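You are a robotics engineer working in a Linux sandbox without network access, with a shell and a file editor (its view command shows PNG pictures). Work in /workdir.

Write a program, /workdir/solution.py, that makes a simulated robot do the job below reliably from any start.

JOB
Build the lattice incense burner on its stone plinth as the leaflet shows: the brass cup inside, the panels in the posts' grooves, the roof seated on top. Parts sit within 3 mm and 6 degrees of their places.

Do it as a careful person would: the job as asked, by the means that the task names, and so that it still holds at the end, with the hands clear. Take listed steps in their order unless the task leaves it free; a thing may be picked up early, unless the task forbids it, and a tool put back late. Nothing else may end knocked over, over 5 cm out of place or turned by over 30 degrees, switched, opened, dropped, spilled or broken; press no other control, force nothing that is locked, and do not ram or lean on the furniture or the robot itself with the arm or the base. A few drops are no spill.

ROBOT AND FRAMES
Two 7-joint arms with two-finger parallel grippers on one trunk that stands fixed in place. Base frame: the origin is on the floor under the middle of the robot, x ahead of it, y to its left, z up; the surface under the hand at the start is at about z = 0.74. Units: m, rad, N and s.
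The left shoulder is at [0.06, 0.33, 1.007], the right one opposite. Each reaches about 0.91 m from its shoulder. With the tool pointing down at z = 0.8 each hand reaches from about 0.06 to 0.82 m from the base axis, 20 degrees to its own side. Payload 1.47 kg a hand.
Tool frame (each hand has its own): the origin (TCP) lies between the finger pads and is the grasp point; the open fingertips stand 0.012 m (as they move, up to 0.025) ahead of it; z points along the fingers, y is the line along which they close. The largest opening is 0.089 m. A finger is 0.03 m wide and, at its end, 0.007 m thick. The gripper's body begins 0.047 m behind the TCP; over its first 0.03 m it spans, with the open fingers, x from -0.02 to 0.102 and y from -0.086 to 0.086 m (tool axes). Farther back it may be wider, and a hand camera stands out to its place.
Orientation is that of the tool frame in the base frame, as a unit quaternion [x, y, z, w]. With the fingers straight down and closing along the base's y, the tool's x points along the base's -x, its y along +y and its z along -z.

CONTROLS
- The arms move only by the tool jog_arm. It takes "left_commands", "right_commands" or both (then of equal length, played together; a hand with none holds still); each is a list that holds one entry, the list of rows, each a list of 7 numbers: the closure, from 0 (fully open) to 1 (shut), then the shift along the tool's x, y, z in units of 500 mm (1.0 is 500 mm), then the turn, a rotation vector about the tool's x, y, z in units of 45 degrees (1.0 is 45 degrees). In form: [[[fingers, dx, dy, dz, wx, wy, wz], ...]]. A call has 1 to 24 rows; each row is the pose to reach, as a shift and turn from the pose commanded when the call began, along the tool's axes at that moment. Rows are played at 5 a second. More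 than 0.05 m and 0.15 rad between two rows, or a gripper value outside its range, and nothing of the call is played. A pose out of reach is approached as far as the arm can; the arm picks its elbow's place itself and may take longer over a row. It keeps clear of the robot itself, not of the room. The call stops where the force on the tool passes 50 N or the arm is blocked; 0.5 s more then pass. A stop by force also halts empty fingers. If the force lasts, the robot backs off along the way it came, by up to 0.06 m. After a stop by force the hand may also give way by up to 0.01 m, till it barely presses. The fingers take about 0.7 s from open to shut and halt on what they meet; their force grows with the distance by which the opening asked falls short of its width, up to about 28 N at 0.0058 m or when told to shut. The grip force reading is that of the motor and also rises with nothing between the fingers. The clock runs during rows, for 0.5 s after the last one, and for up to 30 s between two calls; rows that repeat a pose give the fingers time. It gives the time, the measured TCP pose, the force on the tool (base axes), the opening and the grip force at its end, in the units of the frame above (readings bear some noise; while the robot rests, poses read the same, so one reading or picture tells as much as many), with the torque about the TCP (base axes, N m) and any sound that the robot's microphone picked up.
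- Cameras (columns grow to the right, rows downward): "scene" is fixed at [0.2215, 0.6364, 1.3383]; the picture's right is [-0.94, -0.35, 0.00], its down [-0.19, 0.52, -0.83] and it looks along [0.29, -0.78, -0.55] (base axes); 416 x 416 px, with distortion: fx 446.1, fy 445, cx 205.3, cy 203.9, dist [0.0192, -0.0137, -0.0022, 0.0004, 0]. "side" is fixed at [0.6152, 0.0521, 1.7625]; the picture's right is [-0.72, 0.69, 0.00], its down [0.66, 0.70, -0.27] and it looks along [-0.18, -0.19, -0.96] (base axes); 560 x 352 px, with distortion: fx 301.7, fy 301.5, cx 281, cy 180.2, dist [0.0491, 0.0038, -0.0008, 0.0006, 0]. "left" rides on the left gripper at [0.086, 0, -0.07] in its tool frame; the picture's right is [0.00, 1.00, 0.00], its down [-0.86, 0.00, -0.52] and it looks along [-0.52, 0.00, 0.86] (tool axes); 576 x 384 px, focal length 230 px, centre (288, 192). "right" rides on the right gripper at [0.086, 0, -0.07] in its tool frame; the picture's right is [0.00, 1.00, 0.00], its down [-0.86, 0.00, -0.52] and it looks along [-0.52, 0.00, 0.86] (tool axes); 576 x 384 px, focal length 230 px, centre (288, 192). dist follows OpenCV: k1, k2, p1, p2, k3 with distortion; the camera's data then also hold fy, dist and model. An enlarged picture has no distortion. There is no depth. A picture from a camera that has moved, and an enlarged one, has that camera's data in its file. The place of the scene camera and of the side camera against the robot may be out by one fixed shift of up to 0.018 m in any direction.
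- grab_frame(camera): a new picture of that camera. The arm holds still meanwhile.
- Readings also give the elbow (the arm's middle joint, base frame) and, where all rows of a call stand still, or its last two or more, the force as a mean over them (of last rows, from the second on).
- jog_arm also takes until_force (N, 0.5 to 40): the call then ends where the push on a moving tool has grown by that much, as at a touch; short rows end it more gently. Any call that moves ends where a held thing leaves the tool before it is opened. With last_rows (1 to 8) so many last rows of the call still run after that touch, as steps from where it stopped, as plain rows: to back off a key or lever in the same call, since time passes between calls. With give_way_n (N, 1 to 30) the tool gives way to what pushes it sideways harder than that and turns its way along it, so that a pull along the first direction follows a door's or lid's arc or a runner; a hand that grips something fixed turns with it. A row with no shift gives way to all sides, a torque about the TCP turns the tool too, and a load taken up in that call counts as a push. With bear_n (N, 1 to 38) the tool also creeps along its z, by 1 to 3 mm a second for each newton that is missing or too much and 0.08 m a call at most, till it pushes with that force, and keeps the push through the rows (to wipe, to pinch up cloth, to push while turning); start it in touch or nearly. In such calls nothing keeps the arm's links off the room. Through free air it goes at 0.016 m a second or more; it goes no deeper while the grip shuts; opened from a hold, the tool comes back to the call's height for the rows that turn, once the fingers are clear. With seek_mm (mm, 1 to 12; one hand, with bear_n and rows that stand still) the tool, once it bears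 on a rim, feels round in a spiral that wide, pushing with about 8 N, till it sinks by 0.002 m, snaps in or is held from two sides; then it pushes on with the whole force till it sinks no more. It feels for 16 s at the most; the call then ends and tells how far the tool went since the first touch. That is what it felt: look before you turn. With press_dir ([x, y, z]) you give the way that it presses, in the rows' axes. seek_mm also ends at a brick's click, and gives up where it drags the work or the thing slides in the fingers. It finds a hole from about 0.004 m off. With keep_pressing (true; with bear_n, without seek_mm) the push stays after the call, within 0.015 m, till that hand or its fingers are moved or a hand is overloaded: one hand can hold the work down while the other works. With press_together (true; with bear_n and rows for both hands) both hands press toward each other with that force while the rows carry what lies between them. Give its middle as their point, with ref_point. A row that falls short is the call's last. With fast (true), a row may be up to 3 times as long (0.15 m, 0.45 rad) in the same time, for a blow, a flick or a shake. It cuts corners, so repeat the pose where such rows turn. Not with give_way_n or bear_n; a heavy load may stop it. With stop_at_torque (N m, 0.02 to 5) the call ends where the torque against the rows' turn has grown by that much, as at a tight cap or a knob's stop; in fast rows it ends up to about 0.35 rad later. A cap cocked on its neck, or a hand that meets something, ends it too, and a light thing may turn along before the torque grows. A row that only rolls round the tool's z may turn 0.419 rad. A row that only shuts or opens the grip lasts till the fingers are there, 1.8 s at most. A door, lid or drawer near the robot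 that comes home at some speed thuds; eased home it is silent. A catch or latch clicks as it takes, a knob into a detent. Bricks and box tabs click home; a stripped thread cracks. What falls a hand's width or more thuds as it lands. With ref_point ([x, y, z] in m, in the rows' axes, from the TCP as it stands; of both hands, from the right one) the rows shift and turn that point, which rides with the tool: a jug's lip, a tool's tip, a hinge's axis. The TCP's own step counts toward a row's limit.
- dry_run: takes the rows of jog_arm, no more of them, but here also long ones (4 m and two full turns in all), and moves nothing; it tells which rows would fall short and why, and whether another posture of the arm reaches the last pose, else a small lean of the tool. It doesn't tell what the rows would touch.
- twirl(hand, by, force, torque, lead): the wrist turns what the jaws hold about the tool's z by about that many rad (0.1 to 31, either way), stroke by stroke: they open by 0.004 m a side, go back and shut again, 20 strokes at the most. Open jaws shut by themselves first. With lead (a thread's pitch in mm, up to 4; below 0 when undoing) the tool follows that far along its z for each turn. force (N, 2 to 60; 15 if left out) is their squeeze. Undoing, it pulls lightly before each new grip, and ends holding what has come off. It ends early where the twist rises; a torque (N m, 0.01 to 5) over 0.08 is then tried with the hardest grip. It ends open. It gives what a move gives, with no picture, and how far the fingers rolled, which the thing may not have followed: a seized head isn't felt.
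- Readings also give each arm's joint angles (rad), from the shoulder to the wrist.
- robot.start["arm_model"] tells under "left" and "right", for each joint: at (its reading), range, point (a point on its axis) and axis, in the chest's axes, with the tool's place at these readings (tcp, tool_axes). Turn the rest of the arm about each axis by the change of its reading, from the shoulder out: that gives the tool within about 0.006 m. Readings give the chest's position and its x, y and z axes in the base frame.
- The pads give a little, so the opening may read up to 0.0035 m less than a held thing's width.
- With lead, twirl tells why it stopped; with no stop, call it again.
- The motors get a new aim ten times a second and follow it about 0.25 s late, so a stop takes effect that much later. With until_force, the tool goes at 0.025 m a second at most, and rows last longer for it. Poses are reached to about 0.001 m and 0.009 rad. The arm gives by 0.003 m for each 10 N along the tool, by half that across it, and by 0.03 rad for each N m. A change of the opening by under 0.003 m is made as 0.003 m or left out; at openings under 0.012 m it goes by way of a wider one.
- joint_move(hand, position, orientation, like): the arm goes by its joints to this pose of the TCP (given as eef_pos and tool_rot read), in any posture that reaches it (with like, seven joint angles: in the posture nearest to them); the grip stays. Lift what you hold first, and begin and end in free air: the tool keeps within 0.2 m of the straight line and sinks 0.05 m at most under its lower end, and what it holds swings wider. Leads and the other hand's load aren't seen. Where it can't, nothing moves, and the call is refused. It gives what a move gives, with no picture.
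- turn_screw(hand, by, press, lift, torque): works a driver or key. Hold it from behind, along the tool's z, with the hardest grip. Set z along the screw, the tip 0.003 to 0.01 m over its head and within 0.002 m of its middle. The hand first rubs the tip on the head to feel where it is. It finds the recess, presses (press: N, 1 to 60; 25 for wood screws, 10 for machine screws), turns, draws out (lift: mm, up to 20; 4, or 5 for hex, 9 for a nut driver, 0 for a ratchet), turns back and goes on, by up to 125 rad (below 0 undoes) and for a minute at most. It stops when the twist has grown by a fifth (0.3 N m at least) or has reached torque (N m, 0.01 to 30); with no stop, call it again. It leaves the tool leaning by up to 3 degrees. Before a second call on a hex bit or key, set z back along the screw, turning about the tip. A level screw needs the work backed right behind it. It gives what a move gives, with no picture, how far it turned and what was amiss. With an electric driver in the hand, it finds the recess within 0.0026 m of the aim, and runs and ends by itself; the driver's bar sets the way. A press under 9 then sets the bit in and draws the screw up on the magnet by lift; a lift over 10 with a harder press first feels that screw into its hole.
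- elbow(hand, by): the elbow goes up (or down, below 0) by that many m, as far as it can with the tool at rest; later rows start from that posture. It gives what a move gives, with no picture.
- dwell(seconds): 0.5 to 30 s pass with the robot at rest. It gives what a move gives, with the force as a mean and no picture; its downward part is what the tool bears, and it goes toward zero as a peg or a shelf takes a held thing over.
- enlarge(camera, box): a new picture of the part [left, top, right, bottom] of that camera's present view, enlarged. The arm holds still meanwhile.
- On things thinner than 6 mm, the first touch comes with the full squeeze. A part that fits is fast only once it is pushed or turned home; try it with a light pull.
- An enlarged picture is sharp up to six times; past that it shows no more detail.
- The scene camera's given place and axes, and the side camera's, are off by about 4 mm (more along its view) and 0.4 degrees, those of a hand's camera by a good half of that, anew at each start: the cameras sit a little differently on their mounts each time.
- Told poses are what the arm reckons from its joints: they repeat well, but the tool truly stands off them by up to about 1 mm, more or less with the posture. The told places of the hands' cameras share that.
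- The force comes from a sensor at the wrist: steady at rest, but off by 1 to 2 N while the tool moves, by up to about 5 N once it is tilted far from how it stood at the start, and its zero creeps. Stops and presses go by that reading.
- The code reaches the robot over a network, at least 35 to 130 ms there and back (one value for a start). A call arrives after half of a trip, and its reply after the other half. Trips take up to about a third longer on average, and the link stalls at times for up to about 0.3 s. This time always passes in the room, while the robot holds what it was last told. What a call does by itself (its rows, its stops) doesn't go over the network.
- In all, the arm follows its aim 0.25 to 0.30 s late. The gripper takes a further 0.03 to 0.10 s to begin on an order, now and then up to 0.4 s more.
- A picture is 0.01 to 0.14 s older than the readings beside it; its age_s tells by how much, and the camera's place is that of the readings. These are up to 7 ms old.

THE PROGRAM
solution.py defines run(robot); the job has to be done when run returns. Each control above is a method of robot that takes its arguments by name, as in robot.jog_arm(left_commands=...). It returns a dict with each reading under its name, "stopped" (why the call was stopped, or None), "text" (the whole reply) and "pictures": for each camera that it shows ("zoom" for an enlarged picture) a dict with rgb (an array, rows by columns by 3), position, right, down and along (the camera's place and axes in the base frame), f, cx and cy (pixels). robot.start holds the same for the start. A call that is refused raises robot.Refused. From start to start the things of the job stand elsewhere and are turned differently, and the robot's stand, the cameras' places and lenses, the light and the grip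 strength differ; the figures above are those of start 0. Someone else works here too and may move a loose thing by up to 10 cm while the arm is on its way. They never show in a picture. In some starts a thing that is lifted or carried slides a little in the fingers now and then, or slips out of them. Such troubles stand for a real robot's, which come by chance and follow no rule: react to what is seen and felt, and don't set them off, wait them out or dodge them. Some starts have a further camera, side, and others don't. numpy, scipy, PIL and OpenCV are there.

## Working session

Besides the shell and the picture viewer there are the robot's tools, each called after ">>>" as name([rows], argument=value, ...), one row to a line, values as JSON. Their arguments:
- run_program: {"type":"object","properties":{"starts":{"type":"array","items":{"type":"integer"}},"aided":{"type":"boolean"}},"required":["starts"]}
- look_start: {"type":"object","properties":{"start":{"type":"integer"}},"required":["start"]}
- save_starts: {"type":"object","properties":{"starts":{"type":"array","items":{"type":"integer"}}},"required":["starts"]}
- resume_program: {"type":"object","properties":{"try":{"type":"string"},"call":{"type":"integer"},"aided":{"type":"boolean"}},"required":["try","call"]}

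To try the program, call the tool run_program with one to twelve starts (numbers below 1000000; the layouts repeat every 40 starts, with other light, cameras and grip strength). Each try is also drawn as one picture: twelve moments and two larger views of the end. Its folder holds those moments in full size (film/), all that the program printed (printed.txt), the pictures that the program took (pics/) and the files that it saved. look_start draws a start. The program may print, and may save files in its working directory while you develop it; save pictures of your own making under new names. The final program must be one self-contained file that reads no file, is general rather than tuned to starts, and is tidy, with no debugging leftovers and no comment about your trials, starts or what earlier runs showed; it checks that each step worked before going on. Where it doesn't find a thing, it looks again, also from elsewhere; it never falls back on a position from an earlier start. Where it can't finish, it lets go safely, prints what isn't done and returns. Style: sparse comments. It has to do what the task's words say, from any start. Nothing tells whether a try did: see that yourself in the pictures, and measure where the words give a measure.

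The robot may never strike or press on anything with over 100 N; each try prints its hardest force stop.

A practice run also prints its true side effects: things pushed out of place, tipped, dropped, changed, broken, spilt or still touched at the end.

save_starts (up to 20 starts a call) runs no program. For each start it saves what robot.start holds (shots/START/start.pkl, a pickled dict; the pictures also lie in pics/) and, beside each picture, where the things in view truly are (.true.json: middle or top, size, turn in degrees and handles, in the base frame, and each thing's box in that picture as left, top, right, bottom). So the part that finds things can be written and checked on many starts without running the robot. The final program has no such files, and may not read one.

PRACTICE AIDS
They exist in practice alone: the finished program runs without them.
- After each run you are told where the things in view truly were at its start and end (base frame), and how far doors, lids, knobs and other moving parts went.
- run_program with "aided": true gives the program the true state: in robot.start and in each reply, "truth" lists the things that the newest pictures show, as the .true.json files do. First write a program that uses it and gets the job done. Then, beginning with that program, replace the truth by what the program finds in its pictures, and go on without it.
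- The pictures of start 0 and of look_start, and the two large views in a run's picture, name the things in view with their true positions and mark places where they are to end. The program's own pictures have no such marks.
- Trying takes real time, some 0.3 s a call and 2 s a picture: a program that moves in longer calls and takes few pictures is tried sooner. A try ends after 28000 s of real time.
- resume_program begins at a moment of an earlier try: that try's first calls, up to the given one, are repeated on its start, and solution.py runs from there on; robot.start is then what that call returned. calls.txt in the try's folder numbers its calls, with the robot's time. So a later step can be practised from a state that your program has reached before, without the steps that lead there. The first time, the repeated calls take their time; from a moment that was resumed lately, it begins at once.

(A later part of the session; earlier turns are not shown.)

```bash
cd /workdir; cat src/3_arm.py; sed -n 1,330p src/4_task.py
```

```text
# ---------------------------------------------------------------- arms

class Trouble(Exception):
    """A step did not work; the message says which."""


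def pointing(p, heading, tilt):
    """Tool pose with the camera toward heading and the fingers tilted that way from straight down."""
    return upright(p, heading) @ pose(turn=(0, -tilt, 0)) @ np.diag([1.0, -1, -1, 1])


def heading_of(T):
    return np.arctan2(T[0, 1], -T[1, 1])


class Arm:
    STRETCH = 0.64
    TWIST = 2.5
    POSTURE = [-1.4, 0.5, 0.8, 1.9, -0.3, 1.2, -0.5]

    def __init__(self, robot, side):
        self.robot, self.side, self.sign = robot, side, 1 if side == 'left' else -1
        self.shoulder = np.array(robot.start['chest position']) + [0.06, 0.33 * self.sign, 0]
        self.rest = pointing((0.48, 0.62 * self.sign, 1.08), 0, 0.3)
        self.mount, self.calibrated, self.closure = np.eye(4), False, 0.0
        self.read(robot.start)
        self.aim, self.settled = self.tool, 1

    def call(self, control, **arguments):
        try:
            return getattr(self.robot, control)(**arguments)
        except self.robot.Refused as refusal:
            raise Trouble(f'{control} was refused: {refusal}') from None

    def read(self, reply):
        self.tool = pose(reply[self.side + '_eef_pos'], Rotation.from_quat(reply[self.side + '_tool_rot']).as_rotvec())
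        self.opening = reply[self.side + '_opening']
        self.joints = reply[self.side + '_joint angles']

    def bearing(self, p):
        return np.arctan2(*(p - self.shoulder)[1::-1])

    def twist(self, T):
        return wrap(heading_of(T) - self.bearing(T[:3, 3]))

    def stretch(self, T):
        """Distance from the shoulder to the wrist's middle."""
        d = T[:3, 3] - 0.247 * T[:3, 2] - self.shoulder
        along = d @ T[:3, 2]
        return np.hypot(along, norm(d - along * T[:3, 2]) - 0.076)

    def strain(self, T, lift=0.0):
        """How awkward it is to be at T and up to lift above it."""
        tilt, slope = np.arctan2(T[2, 0], -T[2, 2]), T[2, 1]
        if not -0.75 < tilt < 1.1 or abs(slope) > 0.84:
            return np.inf
        stretch, twist = max(self.stretch(T), self.stretch(raised(T, lift))), self.twist(T)
        if stretch > self.STRETCH or abs(twist) > self.TWIST:
            return np.inf
        return 0.04 * twist ** 2 + 4 * max(0, stretch - 0.6, 0.36 - stretch) + (stretch + abs(tilt - 0.1) + tilt ** 2 + slope ** 2) / 2

    def within_reach(self, T):
        inward = upright((0, 0, 0), self.bearing(T[:3, 3]))[:3, 0] * -0.005
        for _ in range(40):
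            if self.stretch(T) <= self.STRETCH:
                break
            T = pose(inward) @ T
        return T

    def over(self, point, distance, tilt=0.5, heading=None):
        """Tool pose that has the camera look at the point."""
        T = pointing(point, self.bearing(point) if heading is None else heading, tilt)
        return self.within_reach(T @ pose(-CAMERA[:3, 3] - distance * CAMERA[:3, 2]))

    def way(self, start, goal, step):
        """Poses from start to goal; the hand turns the way that its last joint allows."""
        twist = self.twist(start)
        if abs(twist) > self.TWIST + 0.1 and twist * self.sign * self.joints[6] < 0:
            twist -= 2 * PI * np.sign(twist)
        first, last = self.bearing(start[:3, 3]) + twist, self.bearing(goal[:3, 3]) + self.twist(goal)
        a, b = upright((0, 0, 0), -first) @ start, upright((0, 0, 0), -last) @ goal
        lean, shift = turn_of(b @ inv(a)), goal[:3, 3] - start[:3, 3]
        count = int(max(norm(shift) / step, (abs(last - first) + norm(lean)) / min(0.14, 5 * step))) + 1
        poses = [upright((0, 0, 0), first + s * (last - first)) @ pose(turn=s * lean) @ a for s in np.arange(1, count + 1) / count]
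        for k, T in enumerate(poses):
            T[:3, 3] = start[:3, 3] + (k + 1) / count * shift
        return poses

    def commands(self, poses):
        steps = inv(self.aim) @ np.array(poses)
        rows = [[self.closure, *(T[:3, 3] / 0.5).tolist(), *(turn_of(T) / (PI / 4)).tolist()] for T in steps]
        return {self.side + '_commands': [rows]}

    def can_follow(self, route):
        """Whether the joints, as they stand, let the tool pass through all these poses."""
        poses = []
        for a, b in zip([self.aim, *route], route):
            leg = self.way(a, b, 0.1)
            poses += leg[::-1 - (len(leg) - 1) // (24 // len(route))][::-1]
        return 'short' not in self.call('dry_run', **self.commands(poses))['text']

    def wound(self):
        return self.joints[5] < 0 or abs(self.joints[4]) > 2

    def unwind(self):
        """Goes to the rest pose in the posture that leaves every joint room."""
        turn = Rotation.from_matrix(self.rest[:3, :3]).as_quat()
        self.read(self.call('joint_move', hand=self.side, position=self.rest[:3, 3].tolist(), orientation=turn.tolist(), like=self.POSTURE))
        self.aim, self.settled = self.tool, 1

    def play(self, poses, **options):
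        """Plays the poses as rows. Returns why it stopped early, or None."""
        for k in range(0, len(poses), 24):
            reply = self.call('jog_arm', **self.commands(poses[k:k + 24]), **options)
            self.read(reply)
            self.aim = poses[k:k + 24][-1]
            if reply['stopped']:
                self.aim, self.settled = self.tool, 1
                return reply['stopped']
        return None

    def move(self, goal, step=0.04, touch=None):
        """Moves in a line; with touch (N) it returns whether it met something."""
        poses = self.way(self.aim, goal, step)
        if touch:
            return bool(self.play(poses, until_force=touch))
        stopped = self.play(poses + poses[-1:])
        if stopped:
            raise Trouble(f'the {self.side} arm {stopped}')
        # Rows count from the commanded pose, which can't be read: it is averaged from the measured ones.
        error = inv(self.aim) @ self.tool
        if norm(error[:3, 3]) > 0.015 or norm(turn_of(error)) > 0.1:
            self.aim, self.settled = self.tool, 1
            raise Trouble(f'the {self.side} arm fell short')
        self.settled = 1 if norm(error[:3, 3]) > 3 * MM else min(self.settled + 1, 4)
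        self.aim = self.aim @ pose(error[:3, 3] / self.settled, turn_of(error) / self.settled)
        return False

    def rub(self, shift, force):
        """Moves by the shift while bearing down with that force."""
        self.play(self.way(self.aim, pose(shift) @ self.aim, 0.004), bear_n=force, press_dir=(-self.aim[2, :3]).tolist())
        self.aim, self.settled = self.tool, 1

    def grip(self, opening):
        closure = float(np.clip(1 - opening / OPEN, 0, 1))
        if closure != self.closure:
            self.closure = closure
            self.play([self.aim] * 3)

    def look(self, points=None, margin=0.012):
        """A picture, enlarged to the points and a margin round them."""
        if points is None:
            picture = self.call('grab_frame', camera=self.side)['pictures'][self.side]
        else:
            local = apply(inv(self.tool @ CAMERA), points)
            depth = np.maximum(local[:, 2:], 0.02)
            low, high = (230 * (local[:, :2] - margin) / depth).min(0), (230 * (local[:, :2] + margin) / depth).max(0)
            size = np.array([3, 2]) * int(np.clip(((high - low) / [3, 2]).max(), 32, 190))
            corner = np.clip([288, 192] + (low + high - size) / 2, 0, [576, 384] - size).astype(int)
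            picture = self.call('enlarge', camera=self.side, box=[*corner.tolist(), *(corner + size).tolist()])['pictures']['zoom']
        view = View(picture, self.mount, self.opening, self.side)
        self.tool = view.tool
        return view

    def calibrate(self):
        """Finds how the camera truly sits, from the outlines of the open fingers."""
        views = [self.look(apply(self.tool, [(0, 0.047 * s, 0)]), 0.02) for s in (-1, 1)]
        x = np.zeros(7)

        def offsets(view, edges, x):
            view.camera = CAMERA @ pose(x[:3], x[3:6])
            return view.project(edges.points)

        for reach in (50, 25, 10, 5, 3, 3):
            found = []
            for view, edges in zip(views, FINGER_EDGES):
                outward = offsets(view, edges, x) - view.project(np.array([(0.005, np.sign(edges.points[0, 1]) * 0.047, 0)]))
                uv, normal, weight = view.edges(edges.points, edges.tangents, reach)
                found.append((view, edges, uv, normal, np.sign((outward * normal).sum(1)), weight))

            def residuals(x):
                return np.concatenate([(((offsets(view, edges, x) - uv) * normal).sum(1) + x[6] * side) / (0.15 * reach)
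                                       for view, edges, uv, normal, side, _ in found])

            x = solve(residuals, np.concatenate([f[-1] for f in found]), x, np.array([9 * MM] * 3 + [0.011] * 3 + [1.5]))
        self.calibrated = np.median(np.abs(residuals(x))) < 1.2
        if self.calibrated:
            self.mount = pose(x[:3], x[3:6])


# ---------------------------------------------------------------- the parts

# The tool's pose on the part, the part's width there, the opening on the way in, how much is
# against this grip, and how far short of its seat the part has to be let go.
Grip = namedtuple('Grip', 'T width gape cost short')
Plan = namedtuple('Plan', 'arm source grip goal')


def grips(sides, width, gape, spots, cost=0.0, short=0, frame=pose()):
    """Grips from so many sides; a spot is the tool's tilt and its fingertips' x and z in the frame. Lengths in mm."""
    tools = [frame @ pointing((x * MM, 0, z * MM), 0, tilt) @ pose(-fingertip(width * MM) * UP) for tilt, x, z in spots]
    return [Grip(side @ T, width * MM, gape * MM, cost, short * MM) for side in spins(pose(), sides) for T in tools]


def from_above(z):
    return [(t, 24 * np.sin(t), z + 17 * abs(np.sin(t))) for t in (-0.45, -0.3, -0.15, 0, *np.arange(0.1, 0.85, 0.07))]


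def slantwise(x, *zs):
    """Spots for a part that lies flat: the pads' lowest corner reaches x past its middle plane."""
    return [(s * t, s * (x - 15.5 * abs(np.cos(t))), z - 15.5 * np.sin(t))
            for s in (-1, 1) for t in (*np.arange(0.5, 1.25, 0.1), PI / 2) for z in zs]


def all_round(*zs):
    return [(t, 6 * np.sin(t), z - 6 * np.cos(t)) for t in np.arange(-3, 3.2, 0.2) for z in zs]


class Kind:
    """A kind of part. It fits its seats in so many turns and looks the same after each of its flips.
    It must rise by lift to come free, is set in by depth, and is felt to catch at the force touch.
    Its spare grips serve only to bring it to one of its rests on the table."""

    def __init__(self, name, shape, seats, turns, lift, depth, touch, grips, spare=(), flips=(), rests=(0,), faces=4):
        self.name, self.shape, self.seats, self.turns, self.lift, self.depth = name, shape, seats, turns, lift * MM, depth * MM
        self.touch, self.grips, self.spare, self.round = touch, grips, [*grips, *spare], shape is CUP
        self.middle = shape.middle()
        self.flips = [pose(self.middle, turn) @ pose(-self.middle) for turn in [(0, 0, 0), *flips]]
        self.rests = [[grounded(shape, T @ pose(-self.middle)) for T in spins(pose(turn=(a, 0, 0)), faces if a else 1)] for a in rests]


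def grounded(shape, T):
    return raised(T, TABLE - shape.at(T).hull()[:, 2].min())


BY_EDGES = [grip for short in (20, 30, 45)
            for grip in grips(2, 73, 88.8, slantwise(1.8, 74), 2 + short / 100, short, pose(turn=UP * PI / 2))]
BY_RIM = [grip for turn, reach in ((0, 48.5), (PI / 4, 67)) for s in (-1, 1)
          for grip in grips(4, 13, 29, [(0, 0, reach)], 0.5 + turn, 0, upright(6.5 * MM * UP, turn) @ pose(turn=(s * PI / 2, 0, 0)))]
KINDS = cup, post, panel, roof = (
    Kind('cup', CUP, [CUP_SEAT], turns=12, lift=15, depth=6, touch=6, grips=grips(12, 40, 62, from_above(8)),
         spare=grips(12, 40, 56, all_round(5, 19), 0.5), rests=(0, PI / 2)),
    Kind('post', POST, POST_SEATS, turns=1, lift=22, depth=18, touch=6, grips=grips(4, 20, 42, from_above(66)),
         spare=grips(4, 20, 32, slantwise(8, 93, 77, 62), 0.5), flips=[np.array([1, 1, 0]) * PI / 2 ** 0.5], rests=(0, PI / 2)),
    Kind('panel', PANEL, PANEL_SEATS, turns=2, lift=28, depth=84, touch=3,
         grips=grips(2, 5, 22, from_above(38)) + grips(2, 5, 22, from_above(46), 0.1) + BY_EDGES,
         flips=[(PI, 0, 0)], rests=(PI / 2, 0), faces=2),
    Kind('roof', ROOF, [ROOF_SEAT], turns=4, lift=15, depth=6, touch=6, grips=grips(8, 24, 52, from_above(30)),
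         spare=BY_RIM, rests=(0, 0.62)))

RACKS = (('post holder', POST_HOLDER, post, POST_SLOTS, block(10, 10, 0, 102) + prism(rectangle(10, 10), 102, 1.5)),
         ('panel holder', PANEL_HOLDER, panel, PANEL_SLOTS, PANEL))


class Thing:
    """Something on the table. A part's base is the holder or the plinth that it stands in."""

    def __init__(self, name, shape, T, kind=None, base=None):
        self.name, self.shape, self.T, self.kind, self.base = name, shape, T, kind, base
        self.seat, self.tries = None, 0

    def placed(self):
        return self.shape.at(self.T)

    def middle(self):
        return apply(self.T, self.shape.middle())


# ---------------------------------------------------------------- the job

class Builder:
    def __init__(self, robot):
        self.arms = [Arm(robot, 'left'), Arm(robot, 'right')]
        self.table = Thing('table', TABLETOP, pose(TABLE * UP))
        self.things, self.parts, self.stations = [], [], []
        self.plinth = self.at_first = self.area = None
        self.arm = self.part = self.grip = self.held = None

    # ---- what stands where

    def known(self, *without):
        return [t for t in self.things if t not in without and not (t is self.part and self.held is not None)]

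    def world(self, *without):
        return join(t.placed() for t in self.known(*without)).solid()

    def obstacles(self, *without):
        return self.world(*without) + TABLETOP.at(raised(self.table.T, -3 * MM))

    def members(self, base):
        return [part for part in self.parts if part.base is base]

    def loaded(self, base):
        """The base with the parts that stand in it, in its own frame."""
        return base.shape + join(part.shape.at(inv(base.T) @ part.T) for part in self.members(base))

    def shift(self, base, T):
        for part in self.members(base):
            part.T = T @ inv(base.T) @ part.T
        base.T = T

    def best_of(self, views, shape, period, centre, radius, test=lambda T: True):
        fits = []
        for T in sweep(views, shape, period, centre, radius):
            if test(T):
                T = search(views, shape, T, (3 * MM, 3 * MM, 0, 0, 0, 0.03 * (period > 0.1)))
                fits.append(fit(views, shape, T, (3 * MM, 3 * MM, 0, 0, 0, 0.05 * (period > 0.1))))
        return max(fits, key=lambda f: f[1], default=(None, 0.0))

    def find_free(self, views, kind, centre):
        """The cup or the roof, standing on the table."""
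        def coloured(T):
            red, green, blue = colour(views, apply(T, circle(*((16, 22) if kind is cup else (5, 50)), 12).points))
            return min(red, green) > 1.25 * blue if kind is cup else red > 1.8 * green

        T, match = self.best_of(views, kind.shape, 0.01 if kind.round else PI / 2, centre, 0.54, coloured)
        return T if match > 0.45 else None

    def overview(self, stations):
        views = []
        for arm, T in stations:
            self.travel(arm, T, OPEN)
            views.append(arm.look())
        return views

    def survey(self):
        views = []
        for x, ys in ((0.60, (0.44, 0.25, 0.06)), (0.46, (0.58, 0.35, 0.12))):
            stations = [(arm, pointing((x, y * arm.sign, 1.06), 0, 0.42)) for arm in self.arms for y in ys]
            views, self.stations = views + self.overview(stations), self.stations + stations
            plinth, match = self.best_of(views, PLINTH, PI / 2, (0.55, 0), 0.42)
            if match < 0.45:
                continue
            free = [self.find_free(views, kind, plinth[:3, 3]) for kind in (cup, roof)]
            racks = [self.best_of(views, holder + join(shape.at(s) for s in slots), PI, plinth[:3, 3], 0.48)
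                     for _, holder, _, slots, shape in RACKS]
            if all(T is not None for T in free) and min(match for _, match in racks) > 0.3:
                break
        else:
            raise Trouble('the kit was not found')
        self.plinth = Thing('plinth', PLINTH, upright(plinth[:3, 3], wrap(yaw_of(plinth), PI / 2)))
        self.parts = [Thing(kind.name, kind.shape, T, kind) for kind, T in zip((cup, roof), free)]
        self.things = [self.plinth]
        for (name, holder, kind, slots, _), (T, _) in zip(RACKS, racks):
            self.things.append(Thing(name, holder, T))
            self.parts += [Thing(kind.name, kind.shape, T @ slot, kind, self.things[-1]) for slot in slots]
        self.things += self.parts
        hull = self.world().hull()[:, :2]
        self.area = hull.min(0), hull.max(0)
        T = search(views, LEAFLET, pose(plinth[:3, 3] + [0.18, 0, 0]), (0.1, 0.25, 0, 0, 0, 0.2), self.world(), step=8 * MM)
        self.things.append(Thing('leaflet', LEAFLET, search(views, LEAFLET, T, (0.008, 0.012, 0, 0, 0, 0.03), self.world())))
        self.at_first = views, [Thing(t.name, t.shape, t.T) for t in (self.table, *self.things)]

    def locate(self, arm, part, turns=1):
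        """Measures a part that is about where it was last seen, in the best of so many turns."""
        views, solids, frame = [arm.look(part.placed().points)], self.world(part), pose(part.middle())
        turn, fits = 0.08 * (not part.kind.round or lean_of(part.T) > 0.3), []
        for T in spins(part.T, turns):
            T = search(views, part.shape, T, (6 * MM, 6 * MM, 0, 0, 0, turn), solids, frame, MM)
            fits.append(fit(views, part.shape, T, (3 * MM, 3 * MM, 0.2 * MM, 0.004, 0.004, turn), solids, frame))
        T, match = max(fits, key=lambda f: f[1] + 0.04 * (f is fits[0]))
        if match < 0.4:
            raise Trouble(f'the {part.name} is not where it was')
        part.T = T

    def read_grooves(self, part):
        top = apply(part.T, (0, 0, 0.102))
        arm = self.nearest(top)
        self.travel(arm, arm.over(top, 0.17), OPEN)
        self.locate(arm, part, 4)

    def measure_plinth(self, arm):
        burner = self.loaded(self.plinth)
        for tilt, distance in ((0.5, 0.26), (0.7, 0.3), (0.35, 0.3)):
            self.travel(arm, arm.over(apply(self.plinth.T, 2 * burner.middle()), distance, tilt), OPEN)
            if not arm.calibrated:
                arm.calibrate()
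            views, solids = [arm.look(burner.at(self.plinth.T).points)], self.world(self.plinth, *self.members(self.plinth))
            T = search(views, burner, self.plinth.T, (6 * MM, 6 * MM, 0, 0, 0, 0.04), solids)
            T, match = fit(views, burner, T, (3 * MM, 3 * MM, 3 * MM, 0, 0, 0.05), solids)
            if match > 0.45:
                self.shift(self.plinth, T)
                if arm.calibrated:
                    return

    def fault(self, part):
        """How far a part is off its seat, as a share of what is allowed."""
        off, middle = inv(self.plinth.T @ part.seat) @ part.T, part.kind.middle
        turn = 0 if part.kind.round else wrap(yaw_of(off), 2 * PI / part.kind.turns)
        return max(norm(apply(off, middle) - middle) / (3 * MM), np.hypot(lean_of(off), turn) / np.radians(6))

    def check_seat(self, views, part, rise):
        """Measures a part in its seat or up to rise above it. Returns whether it sits well."""
        solids, seat = self.world(part), self.plinth.T @ part.seat
        play, lean = {cup: (1.5 * MM, 0.02), post: (0.3 * MM, 0.015), panel: (0.5 * MM, 0.015), roof: (2 * MM, 0.03)}[part.kind]
        sigmas = (play, play, 0.4 * MM, lean, lean, 0 if part.kind.round else 0.03)
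        part.T, match = fit(views, part.shape, seat, sigmas, solids)
        if rise:
            high = search(views, part.shape, raised(seat, rise / 2), (play, play, rise / 2, 0, 0, 0), solids, step=MM)
            high, better = fit(views, part.shape, high, sigmas, solids)
            if better > match + 0.08:
                part.T, match = high, better
        return match > 0.35 and self.fault(part) < 0.9

    def inspect(self, arm, newest):
        """Looks at the burner, twice if in doubt; a part that sits badly counts as loose again."""
        doubted = [newest] if newest.kind is roof else self.members(self.plinth)
        for tilt in (0.5, 0.7):
            self.travel(arm, arm.over(apply(self.plinth.T, (0, 0, 0.1)), 0.24, tilt), OPEN)
            views = [arm.look(self.loaded(self.plinth).at(self.plinth.T).points)]
            self.shift(self.plinth, fit(views, PLINTH, self.plinth.T, (2 * MM, 2 * MM, MM, 0, 0, 0.01), self.world(self.plinth))[0])
            views += self.side_views(arm)
            doubted = [part for part in doubted if not self.check_seat(views, part, (self.grip.short + 8 * MM) * (part is newest))]
            if not doubted:
                return
        for part in doubted:
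            part.base = None

    # ---- looking for what has moved

    @cached_property
    def colours(self):
        views, (table, *things) = self.at_first
        patch = box(*np.transpose(self.area) / MM, (-50, 0))
        return Colours(views, [Thing(table.name, patch, table.T), *things])

    def follow(self, views, base):
        """Finds the plinth or a holder anew, if it no longer stands where it did."""
        shape, solids = self.loaded(base), self.world(base, *self.members(base))
        _, stayed = fit(views, shape, base.T, (MM, MM, 0, 0, 0, 0.01), solids)
        turned = upright((0, 0, 0), yaw_of(base.T) - PI / 4)
        T, moved = self.best_of(views, shape.at(turned), PI / 2, base.T[:3, 3], 0.28)
        if moved > max(0.3, stayed + 0.1):
            self.shift(base, T @ turned)

    def spots(self, views, part):
        """Where the part's colour has turned up since the first look, likeliest first."""
        low, high = self.area
        axes = [np.arange(a, b, 6 * MM) for a, b in zip((*(low - 0.15), TABLE + 3 * MM), (*(high + 0.15), TABLE + 0.16))]
        grid = np.stack(np.meshgrid(*axes), -1)
        now, then = (self.colours.clue(*seen, part.name)(grid.reshape(len(grid), -1, 3)).reshape(grid.shape[:3])
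                     for seen in ((views, [self.table, *self.known(part)]), self.at_first))
        heat = ndimage.gaussian_filter(np.maximum(now - ndimage.maximum_filter(np.maximum(then, 0), 3), 0), 1.5)
        for _ in range(3):
            spot = grid.reshape(-1, 3)[heat.argmax()]
            heat[norm(grid - spot, axis=3) < 0.07] = 0
            yield spot

    def examine(self, part, spot):
        """Looks closely at the spot from all the sides that the nearer hand can get to. Returns whether the part is there."""
        arm, views = self.nearest(spot), []
        for turn, tilt in ((0, 1.05), (-1.8, -0.1), (0, 0.5), (0, -0.1), (1.8, -0.1)):
            T = arm.over(spot, 0.32, tilt, arm.bearing(spot) + turn)
            self.make_room(arm, T)
            if self.room(T, OPEN, self.obstacles()) > 0.02 and arm.can_follow([T]):
                self.travel(arm, T, OPEN)
                views.append(arm.look([spot], 0.075))
        if len(views) < 2:
            return False
        clue = self.colours.clue(views, [self.table, *self.known(part)], part.name, -0.3)
        T, match, filled = find_pose(views, part.shape, clue, spot, self.world(part), [part.T])
        if match < 0.4 or filled < 0.1:
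            return False
        part.T = self.settled(part, T)
        return True

    def seek(self, part):
        """Looks over the whole table for a part that fell or was moved."""
        for arm in self.arms:
            self.park(arm)
        views = self.overview(self.stations)
        for base in self.things[:3]:
            self.follow(views, base)
        part.base = None
        if not any(self.examine(part, spot) for spot in itertools.chain(self.spots(views, part), [part.middle()])):
            raise Trouble(f'the {part.name} was not found again')
        self.measure_plinth(self.nearest(self.plinth.T[:3, 3]))

    @staticmethod
    def settled(part, T):
        """The pose made level and put on the table where it nearly is so."""
        middle = part.kind.middle
        if part.kind.round:
            T = T @ pose(turn=np.arctan2(T[2, 1], T[2, 0]) * UP)
        axis = max(np.r_[T[:3, :3].T, -T[:3, :3].T], key=lambda a: a[2])
        if axis[2] > np.cos(0.05):
            T = pose(apply(T, middle), np.cross(axis, UP)) @ pose(-apply(T, middle)) @ T
        low = grounded(part.shape, T)
        return low if T[2, 3] - low[2, 3] < 3 * MM else T

    # ---- moving about

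    def other(self, arm):
        return self.arms[arm is self.arms[0]]

    def nearest(self, point):
        return min(self.arms, key=lambda arm: norm(point - arm.shoulder))

    def room(self, T, opening, obstacles):
        """Distance from the hand at T, and from what it holds, to the obstacles."""
        body = hand(opening) + HOUSING + (self.part.shape.at(self.held).solid() if self.held is not None else Shape())
        return body.at(T).gap(obstacles)

    def make_room(self, arm, goal):
        """Sends the other arm to rest, unless it watches from where it is not in the way."""
        other = self.other(arm)
        watching = self.plinth and norm(other.aim - self.lookout(other)) < 0.03
        apart = watching and arm.sign * (goal[1, 3] - self.plinth.T[1, 3]) > -0.06 and self.clear_of(other.aim, goal)
        if not apart and norm(other.aim - other.rest) > 0.05:
            self.go(other, other.rest)

    @staticmethod
    def clear_of(one, other):
        """Whether two hands at these poses are well apart."""
        return min(norm(apply(one, -a * UP) - apply(other, -b * UP)) for a in (0, 0.25) for b in (0, 0.25)) > 0.2

    def travel(self, arm, goal, opening=None):
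        self.make_room(arm, goal)
```

```bash
cd /workdir; sed -n 331,700p src/4_task.py
```

```text
        self.go(arm, goal, opening)

    def go(self, arm, goal, opening=None):
        """Goes to the goal over whatever is in the way."""
        obstacles, width = self.obstacles(), arm.opening if opening is None else opening
        wide = 0.02 if self.held is None else 0.027
        at_goal = self.room(goal, width, obstacles)
        tight = min(wide, 0.9 * self.room(arm.aim, arm.opening, obstacles), 0.9 * at_goal)
        for z in np.arange(min(arm.aim[2, 3], goal[2, 3], 1.1), 1.12, 0.01):
            route = [arm.aim] + [arm.within_reach(raised(T, max(0, z - T[2, 3]))) for T in (arm.aim, goal)] + [goal]
            if all(self.room(T, width, obstacles) > (tight if min(norm(T - arm.aim), norm(T - goal)) < 0.02 else wide)
                   for T in arm.way(route[1], route[2], 0.015)):
                break
        for a, b in zip(route, route[1:]):
            guarded = b is goal and at_goal < 0.025
            if norm(b - a) > 1e-4 and arm.move(b, 0.04 if self.held is None else 0.03, 8 if guarded else None):
                arm.move(a)
                raise Trouble(f'the {arm.side} hand met something')
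            if opening is not None:
                arm.grip(opening)

    def park(self, arm):
        """Lifts an empty hand well clear and takes it to its rest, in the roomy posture."""
        try:
            arm.move(arm.within_reach(raised(arm.aim, max(0, 1.0 - arm.aim[2, 3]))))
            self.go(arm, arm.rest, OPEN)
        except Trouble:
            if arm.tool[2, 3] < 0.95:
                raise
        arm.unwind()

    # ---- planning

    def plans(self, part, grips, goals, depth):
        """Ways to bring the part to one of the goals that leave the hand room, easiest first, with their costs."""
        queue, rooms, around, others = [], {}, self.obstacles(), self.obstacles(part)
        for source, grip, arm in itertools.product([part.T @ flip for flip in part.kind.flips], grips, self.arms):
            taking = grip.cost + arm.strain(source @ grip.T, part.kind.lift)
            for goal in goals if taking < np.inf else ():
                cost = taking + arm.strain(raised(goal @ grip.T, grip.short), depth - grip.short + 0.006)
                if cost < np.inf:
                    queue.append((cost, len(queue), False, Plan(arm, source, grip, goal)))
        heapq.heapify(queue)
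        while queue:
            cost, number, checked, plan = heapq.heappop(queue)
            _, source, grip, goal = plan
            if checked:
                yield cost, plan
                continue
            key = id(source), id(grip)
            if key not in rooms:
                rooms[key] = min(self.room(source @ grip.T @ pose(-back * UP), grip.gape, around) for back in (0, 0.03, 0.06))
            if rooms[key] > 0.003:
                room = self.room(raised(goal @ grip.T, grip.short), grip.gape, others)
                if room > 0.001 + grip.short / 8:
                    heapq.heappush(queue, (cost + 50 * max(0, 0.01 - rooms[key]) + 20 * max(0, 0.01 - room), number, True, plan))

    def seatings(self, part, seat):
        return self.plans(part, part.kind.grips, spins(self.plinth.T @ seat, part.kind.turns), part.kind.depth)

    def places(self, part, rests):
        """Poses for the part on the emptiest patches of the table within the kit's bounds."""
        low, high = self.area
        xy = np.stack(np.meshgrid(*(np.arange(a + 0.03, b - 0.03, 0.01) for a, b in zip(low, high))), -1).reshape(-1, 2)
        free, chosen = self.world().distances(np.c_[xy, np.full(len(xy), TABLE + 0.01)]), []
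        while len(chosen) < 8 and free.max() > norm(part.shape.at(rests[0]).hull()[:, :2], axis=1).max() + 0.015:
            chosen.append(xy[free.argmax()])
            free[norm(xy - chosen[-1], axis=1) < 0.08] = 0
        return [T @ rest for p in chosen for T in spins(pose((*p, 0)), 12) for rest in rests]

    def asides(self, part, seat, rests):
        """Plans to set the part on a free place in one of these rests, from where it can be taken further."""
        kind, verdicts = part.kind, {}
        for cost, plan in self.plans(part, kind.spare, self.places(part, rests), 0.02):
            if id(plan.goal) not in verdicts:
                if len(verdicts) > 60:
                    return
                there = Thing(part.name, part.shape, plan.goal, kind)
                better = [T @ rest for T in spins(pose(there.middle() * [1, 1, 0]), 12) for rest in kind.rests[0]]
                onward = self.seatings(there, seat) if rests is kind.rests[0] else self.plans(there, kind.spare, better, 0.02)
                verdicts[id(plan.goal)] = any(onward)
            if verdicts[id(plan.goal)]:
                yield cost, plan

    def drags(self, part):
        """Plans to slide the part into the open under the shut fingertips."""
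        middle, others, (low, high) = part.middle(), self.world(part), self.area
        top = middle + UP * (1 - part.placed().entry([middle], middle + UP)[0] + 0.012)
        presses = [Grip(inv(part.T) @ T @ pose((0.012, 0, -fingertip(0))), 0, 0, 0, 0) for tilt in np.arange(0.1, 1, 0.2)
                   for T in (pointing(top, k * PI / 6, tilt) for k in range(12))]

        def gap(shift):
            return part.shape.at(pose(shift + 3 * MM * UP) @ part.T).gap(others, 0.05)

        def promise(shift):
            end = middle + shift
            return gap(shift) - 0.3 * norm(end - self.nearest(end).shoulder) - norm(end[:2] - np.clip(end[:2], low, high))

        shares = (0.15, 0.3, 0.5, 0.75, 1)
        shifts = [length * T[:3, 0] for length in (0.04, 0.08) for T in spins(pose(), 24)]
        for shift in sorted((s for s in shifts if min(gap(share * s) for share in shares) > 0.5 * MM), key=promise)[::-1][:12]:
            for cost, plan in itertools.islice(self.plans(part, presses, [pose(shift) @ part.T], 0), 6):
                if all(self.room(pose(share * shift - 0.012 * UP) @ part.T @ plan.grip.T, 0, others) > 2 * MM for share in (0, *shares)):
                    yield cost, plan

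    def choose(self, kind):
        """The next part of this kind and its seat, so that all of them can be reached; a part once tried comes first."""
        parts = [part for part in self.parts if part.kind is kind and part.base is not self.plinth]
        seats = [seat for seat in kind.seats if not any(part.seat is seat for part in self.members(self.plinth))]
        for part in parts:
            for seat in seats:
                if norm(part.middle() - apply(self.plinth.T @ seat, kind.middle)) < 0.015:
                    return part, seat
        costs = [[next(self.seatings(part, seat), [9])[0] for part in parts] for seat in seats]
        order = min(itertools.permutations(range(len(parts))), key=lambda o: sum(costs[s][p] ** 2 for s, p in enumerate(o)))
        return max(((parts[p], seat) for seat, p in zip(seats, order)), key=lambda pair: pair[0].tries)

    def first_feasible(self, plans, depth):
        """The first plan that an arm's joints allow, if need be after a change of its posture."""
        parked = set()
        for _, plan in itertools.islice(plans, 40):
            arm = plan.arm
            source, target = plan.source @ plan.grip.T, raised(plan.goal @ plan.grip.T, plan.grip.short)
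            over_source, over_target = (arm.within_reach(raised(T, 1.0 - T[2, 3])) for T in (source, target))
            route = [over_source, source, over_source, over_target, raised(target, depth - plan.grip.short + 0.006), target]
            self.make_room(arm, target)
            self.make_room(arm, source)
            if arm not in parked and (arm.wound() or not arm.can_follow(route)):
                parked.add(arm)
                self.park(arm)
            if arm not in parked or arm.can_follow(route):
                return plan
        return None

    # ---- picking and placing

    def take(self, part, plan):
        """Picks the part up. Returns False if it proves to face another way than was planned for."""
        arm, grip = self.arm, self.grip = plan.arm, plan.grip
        part.T = plan.source
        self.travel(arm, arm.within_reach(part.T @ grip.T @ pose(-0.06 * UP)), grip.gape)
        self.locate(arm, part, 4 if part.kind is post else 1)
        if norm(turn_of(inv(plan.source) @ part.T)) > 0.5:
            return False
        ready = part.T @ grip.T @ pose(-0.055 * UP)
        arm.move(arm.within_reach(ready))
        if arm.move(part.T @ grip.T, 0.01, touch=6):
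            arm.move(arm.within_reach(ready), 0.02)
            raise Trouble(f'the fingers did not get round the {part.name}')
        self.locate(arm, part)
        arm.move(part.T @ grip.T)
        arm.grip(0)
        if abs(arm.opening - grip.width) > 3 * MM:
            arm.grip(grip.gape)
            raise Trouble(f'the {part.name} was not gripped')
        self.part, self.held, part.base = part, self.centred(inv(arm.tool) @ part.T, inv(grip.T)), None
        arm.move(raised(arm.aim, part.kind.lift), 0.01)
        return True

    @staticmethod
    def centred(held, meant):
        """The pads centre and square a part; along them it stays as it stood."""
        pitch = turn_of(held @ inv(meant))[1]
        T = pose(turn=(0, pitch, 0)) @ meant
        T[:3, 3] = held[:3, 3] * [1, 0, 1]
        return T

    def measure_held(self, arm, views):
        """Measures the part in the fingers, in case it has slid."""
        part, tool = self.part, views[0].tool
        frame, solids = upright(tool[:3, 3], heading_of(tool)), self.world()
        roll, spin = (0.02, 0.02) if self.grip.short else {cup: (0.01, 0), roof: (0.01, 0.1)}.get(part.kind, (0.004, 0.004))
        sigmas = (2 * MM, 0.4 * MM, 2 * MM, roll, 0.03, spin)
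        T, match = fit(views, part.shape, tool @ self.held, sigmas, solids, frame)
        slid = search(views, part.shape, raised(T, -0.012), (0.012, 0, 0.024, 0, 0.3, 0), solids, frame, 2 * MM)
        slid, better = fit(views, part.shape, slid, sigmas, solids, frame)
        if better > match + 0.08:
            T, match = slid, better
        if match < 0.3 or abs(arm.opening - self.grip.width) > 3 * MM:
            raise Trouble(f'the {part.name} is no longer held well')
        self.held = inv(tool) @ T

    def fit_burner(self, views, span=0.0):
        burner = self.loaded(self.plinth)
        solids = self.part.shape.at(self.arm.tool @ self.held).solid() if self.held is not None else Shape()
        T = search(views, burner, self.plinth.T, (span, span, span, 0, 0, 0), solids)
        T, match = fit(views, burner, T, (2 * MM, 2 * MM, 0.5 * MM + span / 2, 0, 0, 0.005), solids)
        return T if match > 0.3 else None

    def lookout(self, arm):
        """From where this hand watches the burner, slantwise to both of its sides."""
        heading = arm.sign * np.radians(115)
        return pointing(apply(upright(self.plinth.T[:3, 3], heading), (0.31, 0, 0.26)), heading, -0.5)

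    def side_views(self, arm, *subjects):
        """Pictures by the other hand, with its camera's place corrected so that the burner fits them."""
        other = self.other(arm)
        if norm(other.aim - self.lookout(other)) > 0.03:
            if not self.clear_of(self.lookout(other), arm.aim) or not other.can_follow([self.lookout(other)]):
                return []
            self.go(other, self.lookout(other), OPEN)
        views = [other.look(points) for points in (self.loaded(self.plinth).at(self.plinth.T).points, *subjects)]
        for view in views:
            view.hand += (hand(arm.opening) + HOUSING).at(arm.tool)
        T = self.fit_burner(views[:1], 3 * MM)
        if T is None:
            return []
        for view in views:
            view.camera = self.plinth.T @ inv(T) @ view.camera
        return views

    def sight(self, arm):
        """Measures the burner and the held part against each other."""
        held = self.part.shape.at(arm.tool @ self.held).points
        views = [arm.look(held), arm.look(self.loaded(self.plinth).at(self.plinth.T).points, 0.005)]
        T = self.fit_burner(views)
        if T is not None:
            self.shift(self.plinth, T)
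        from_side = self.side_views(arm, held)
        if T is None and not from_side:
            raise Trouble('the plinth is not where it was')
        self.measure_held(arm, views[:1] + from_side[1:])

    def mouth(self, goal):
        """The seat in the world, moved to where the tops of the posts round it stand."""
        T = self.plinth.T @ goal
        near = [part for part in self.members(self.plinth) if part.kind is post and norm(part.T[:2, 3] - T[:2, 3]) < 0.07]
        if self.part.kind not in (panel, roof) or not near:
            return T
        meant = np.array([apply(self.plinth.T @ part.seat, (0, 0, 0.102))[:2] @ [1, 1j] for part in near])
        tops = np.array([apply(part.T, (0, 0, 0.102))[:2] @ [1, 1j] for part in near])
        shift, turn = (tops - meant).mean(), np.angle(((tops - tops.mean()) * (meant - meant.mean()).conj()).sum())
        return pose((shift.real, shift.imag, 0)) @ T @ upright((0, 0, 0), turn)

    def put(self, arm, goal):
        """Lowers the held part into its seat by touch; where it catches, it is lifted and aimed anew."""
        kind, short = self.part.kind, self.grip.short

        def tool(height, nudge=(0, 0)):
            return raised(self.mouth(goal) @ pose((*nudge, 0)), height) @ inv(self.held)

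        def height():
            return (arm.tool @ self.held)[2, 3] - self.mouth(goal)[2, 3]

        def lower(to, step, force):
            return height() > to and arm.move(raised(arm.aim, to - height()), step, force)

        self.travel(arm, arm.within_reach(tool(kind.depth + 0.028)))
        self.sight(arm)
        for nudge in np.array([(0, 0), (0, 0), (1, 0), (-1, 0), (0, 1), (0, -1), (0, 0)]) * MM:
            arm.move(tool(kind.depth + 0.006), 0.01)
            self.sight(arm)
            arm.move(tool(kind.depth + 0.003, nudge), 0.01)
            lower(max(kind.depth - 0.008, -0.003), 0.001, kind.touch)
            if height() < kind.depth - 0.003:
                lower(short + 0.005, 0.003, 8)
                lower(short - 0.003, 0.001, 7)
                if height() > short + 1.5 * MM:
                    lower(short - 0.002, 0.001, 14)
            self.sight(arm)
            if height() < short + 2 * MM:
                return
            arm.move(raised(arm.aim, kind.depth + 0.006 - height()), 0.01)
        raise Trouble(f'the {kind.name} did not go in')

    def release(self, arm, away=UP):
        self.part.T, self.held = arm.tool @ self.held, None
        arm.grip(self.grip.gape)
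        arm.move(arm.within_reach(pose(0.055 * away) @ arm.aim), 0.02)

    def set_down(self, arm):
        """Lowers the held part until it meets something, and lets go."""
        height = self.part.shape.at(arm.tool @ self.held).hull()[:, 2].min() - TABLE
        arm.move(raised(arm.aim, -height - 0.006), 0.002, touch=4)
        self.release(arm, -arm.aim[:3, 2])

    def install(self, part, seat):
        """Seats the part. Like the next two, it returns False if there is no way to."""
        plan = self.first_feasible(self.seatings(part, seat), part.kind.depth)
        if plan and self.take(part, plan):
            self.put(plan.arm, inv(self.plinth.T) @ plan.goal)
            self.release(plan.arm)
            part.seat, part.base = seat, self.plinth
            self.inspect(plan.arm, part)
        return bool(plan)

    def move_aside(self, part, seat):
        """Sets the part on a free place, from where it can be gripped better."""
        for rests in part.kind.rests:
            plan = self.first_feasible(self.asides(part, seat, rests), 0.02)
            if plan and self.take(part, plan):
                self.travel(plan.arm, plan.arm.within_reach(raised(plan.goal, 0.026) @ inv(self.held)))
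                self.set_down(plan.arm)
                self.confirm(part)
            if plan:
                return True
        return False

    def drag(self, part):
        plan = self.first_feasible(self.drags(part), 0)
        if plan:
            arm, shift = plan.arm, plan.goal[:3, 3] - part.T[:3, 3]
            self.travel(arm, part.T @ plan.grip.T, 0)
            if arm.move(raised(arm.aim, -0.02), 0.002, touch=4):
                arm.rub(shift, 6)
                part.T = plan.goal
            arm.move(arm.within_reach(raised(arm.aim, 0.04)), 0.02)
            self.confirm(part)
        return bool(plan)

    def confirm(self, part):
        if not self.examine(part, part.middle()):
            raise Trouble(f'the {part.name} is not where it was left')

    def let_go(self):
        """Empties the hand after trouble: what it still holds goes on a free place, else on what is below."""
        arm = self.arm
        if self.held is None:
            return
        arm.play([arm.aim] * 4)
        if arm.opening < MM:
            self.held = None
            return
        tools = [T @ inv(self.held) for rests in self.part.kind.rests for T in self.places(self.part, rests)]
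        try:
            for T in sorted(tools, key=arm.strain)[:40]:
                if arm.strain(T, 0.04) < np.inf and self.room(raised(T, 0.04), self.grip.gape, self.obstacles()) > 0.02:
                    self.travel(arm, raised(T, 0.04))
                    break
        finally:
            self.set_down(arm)

    def build(self):
        self.survey()
        for arm in self.arms[::-1]:
            self.measure_plinth(arm)
        for part in self.members(self.things[1]):
            try:
                self.read_grooves(part)
            except Trouble:
                self.seek(part)
        while loose := [part.kind for part in self.parts if part.base is not self.plinth]:
            part, seat = self.choose(min(loose, key=KINDS.index))
            part.tries += 1
            if part.tries > 10:
                raise Trouble(f'the {part.name} could not be seated')
            try:
                if self.install(part, seat) or self.move_aside(part, seat) or self.drag(part):
                    continue
            except Trouble:
                self.let_go()
                self.seek(part)
                continue
            raise Trouble(f'the {part.name} can not be gripped where it lies')


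def run(robot):
    builder = Builder(robot)
    try:
        builder.build()
    except Trouble as trouble:
        missing = [part.name for part in builder.parts if part.base is not builder.plinth]
        print(f'Not finished: {trouble}. Not in place: {", ".join(missing) or "any part"}.')
    for arm in builder.arms:
        try:
            builder.park(arm)
        except Trouble as trouble:
            print(f'The {arm.side} hand could not be parked: {trouble}.')
```

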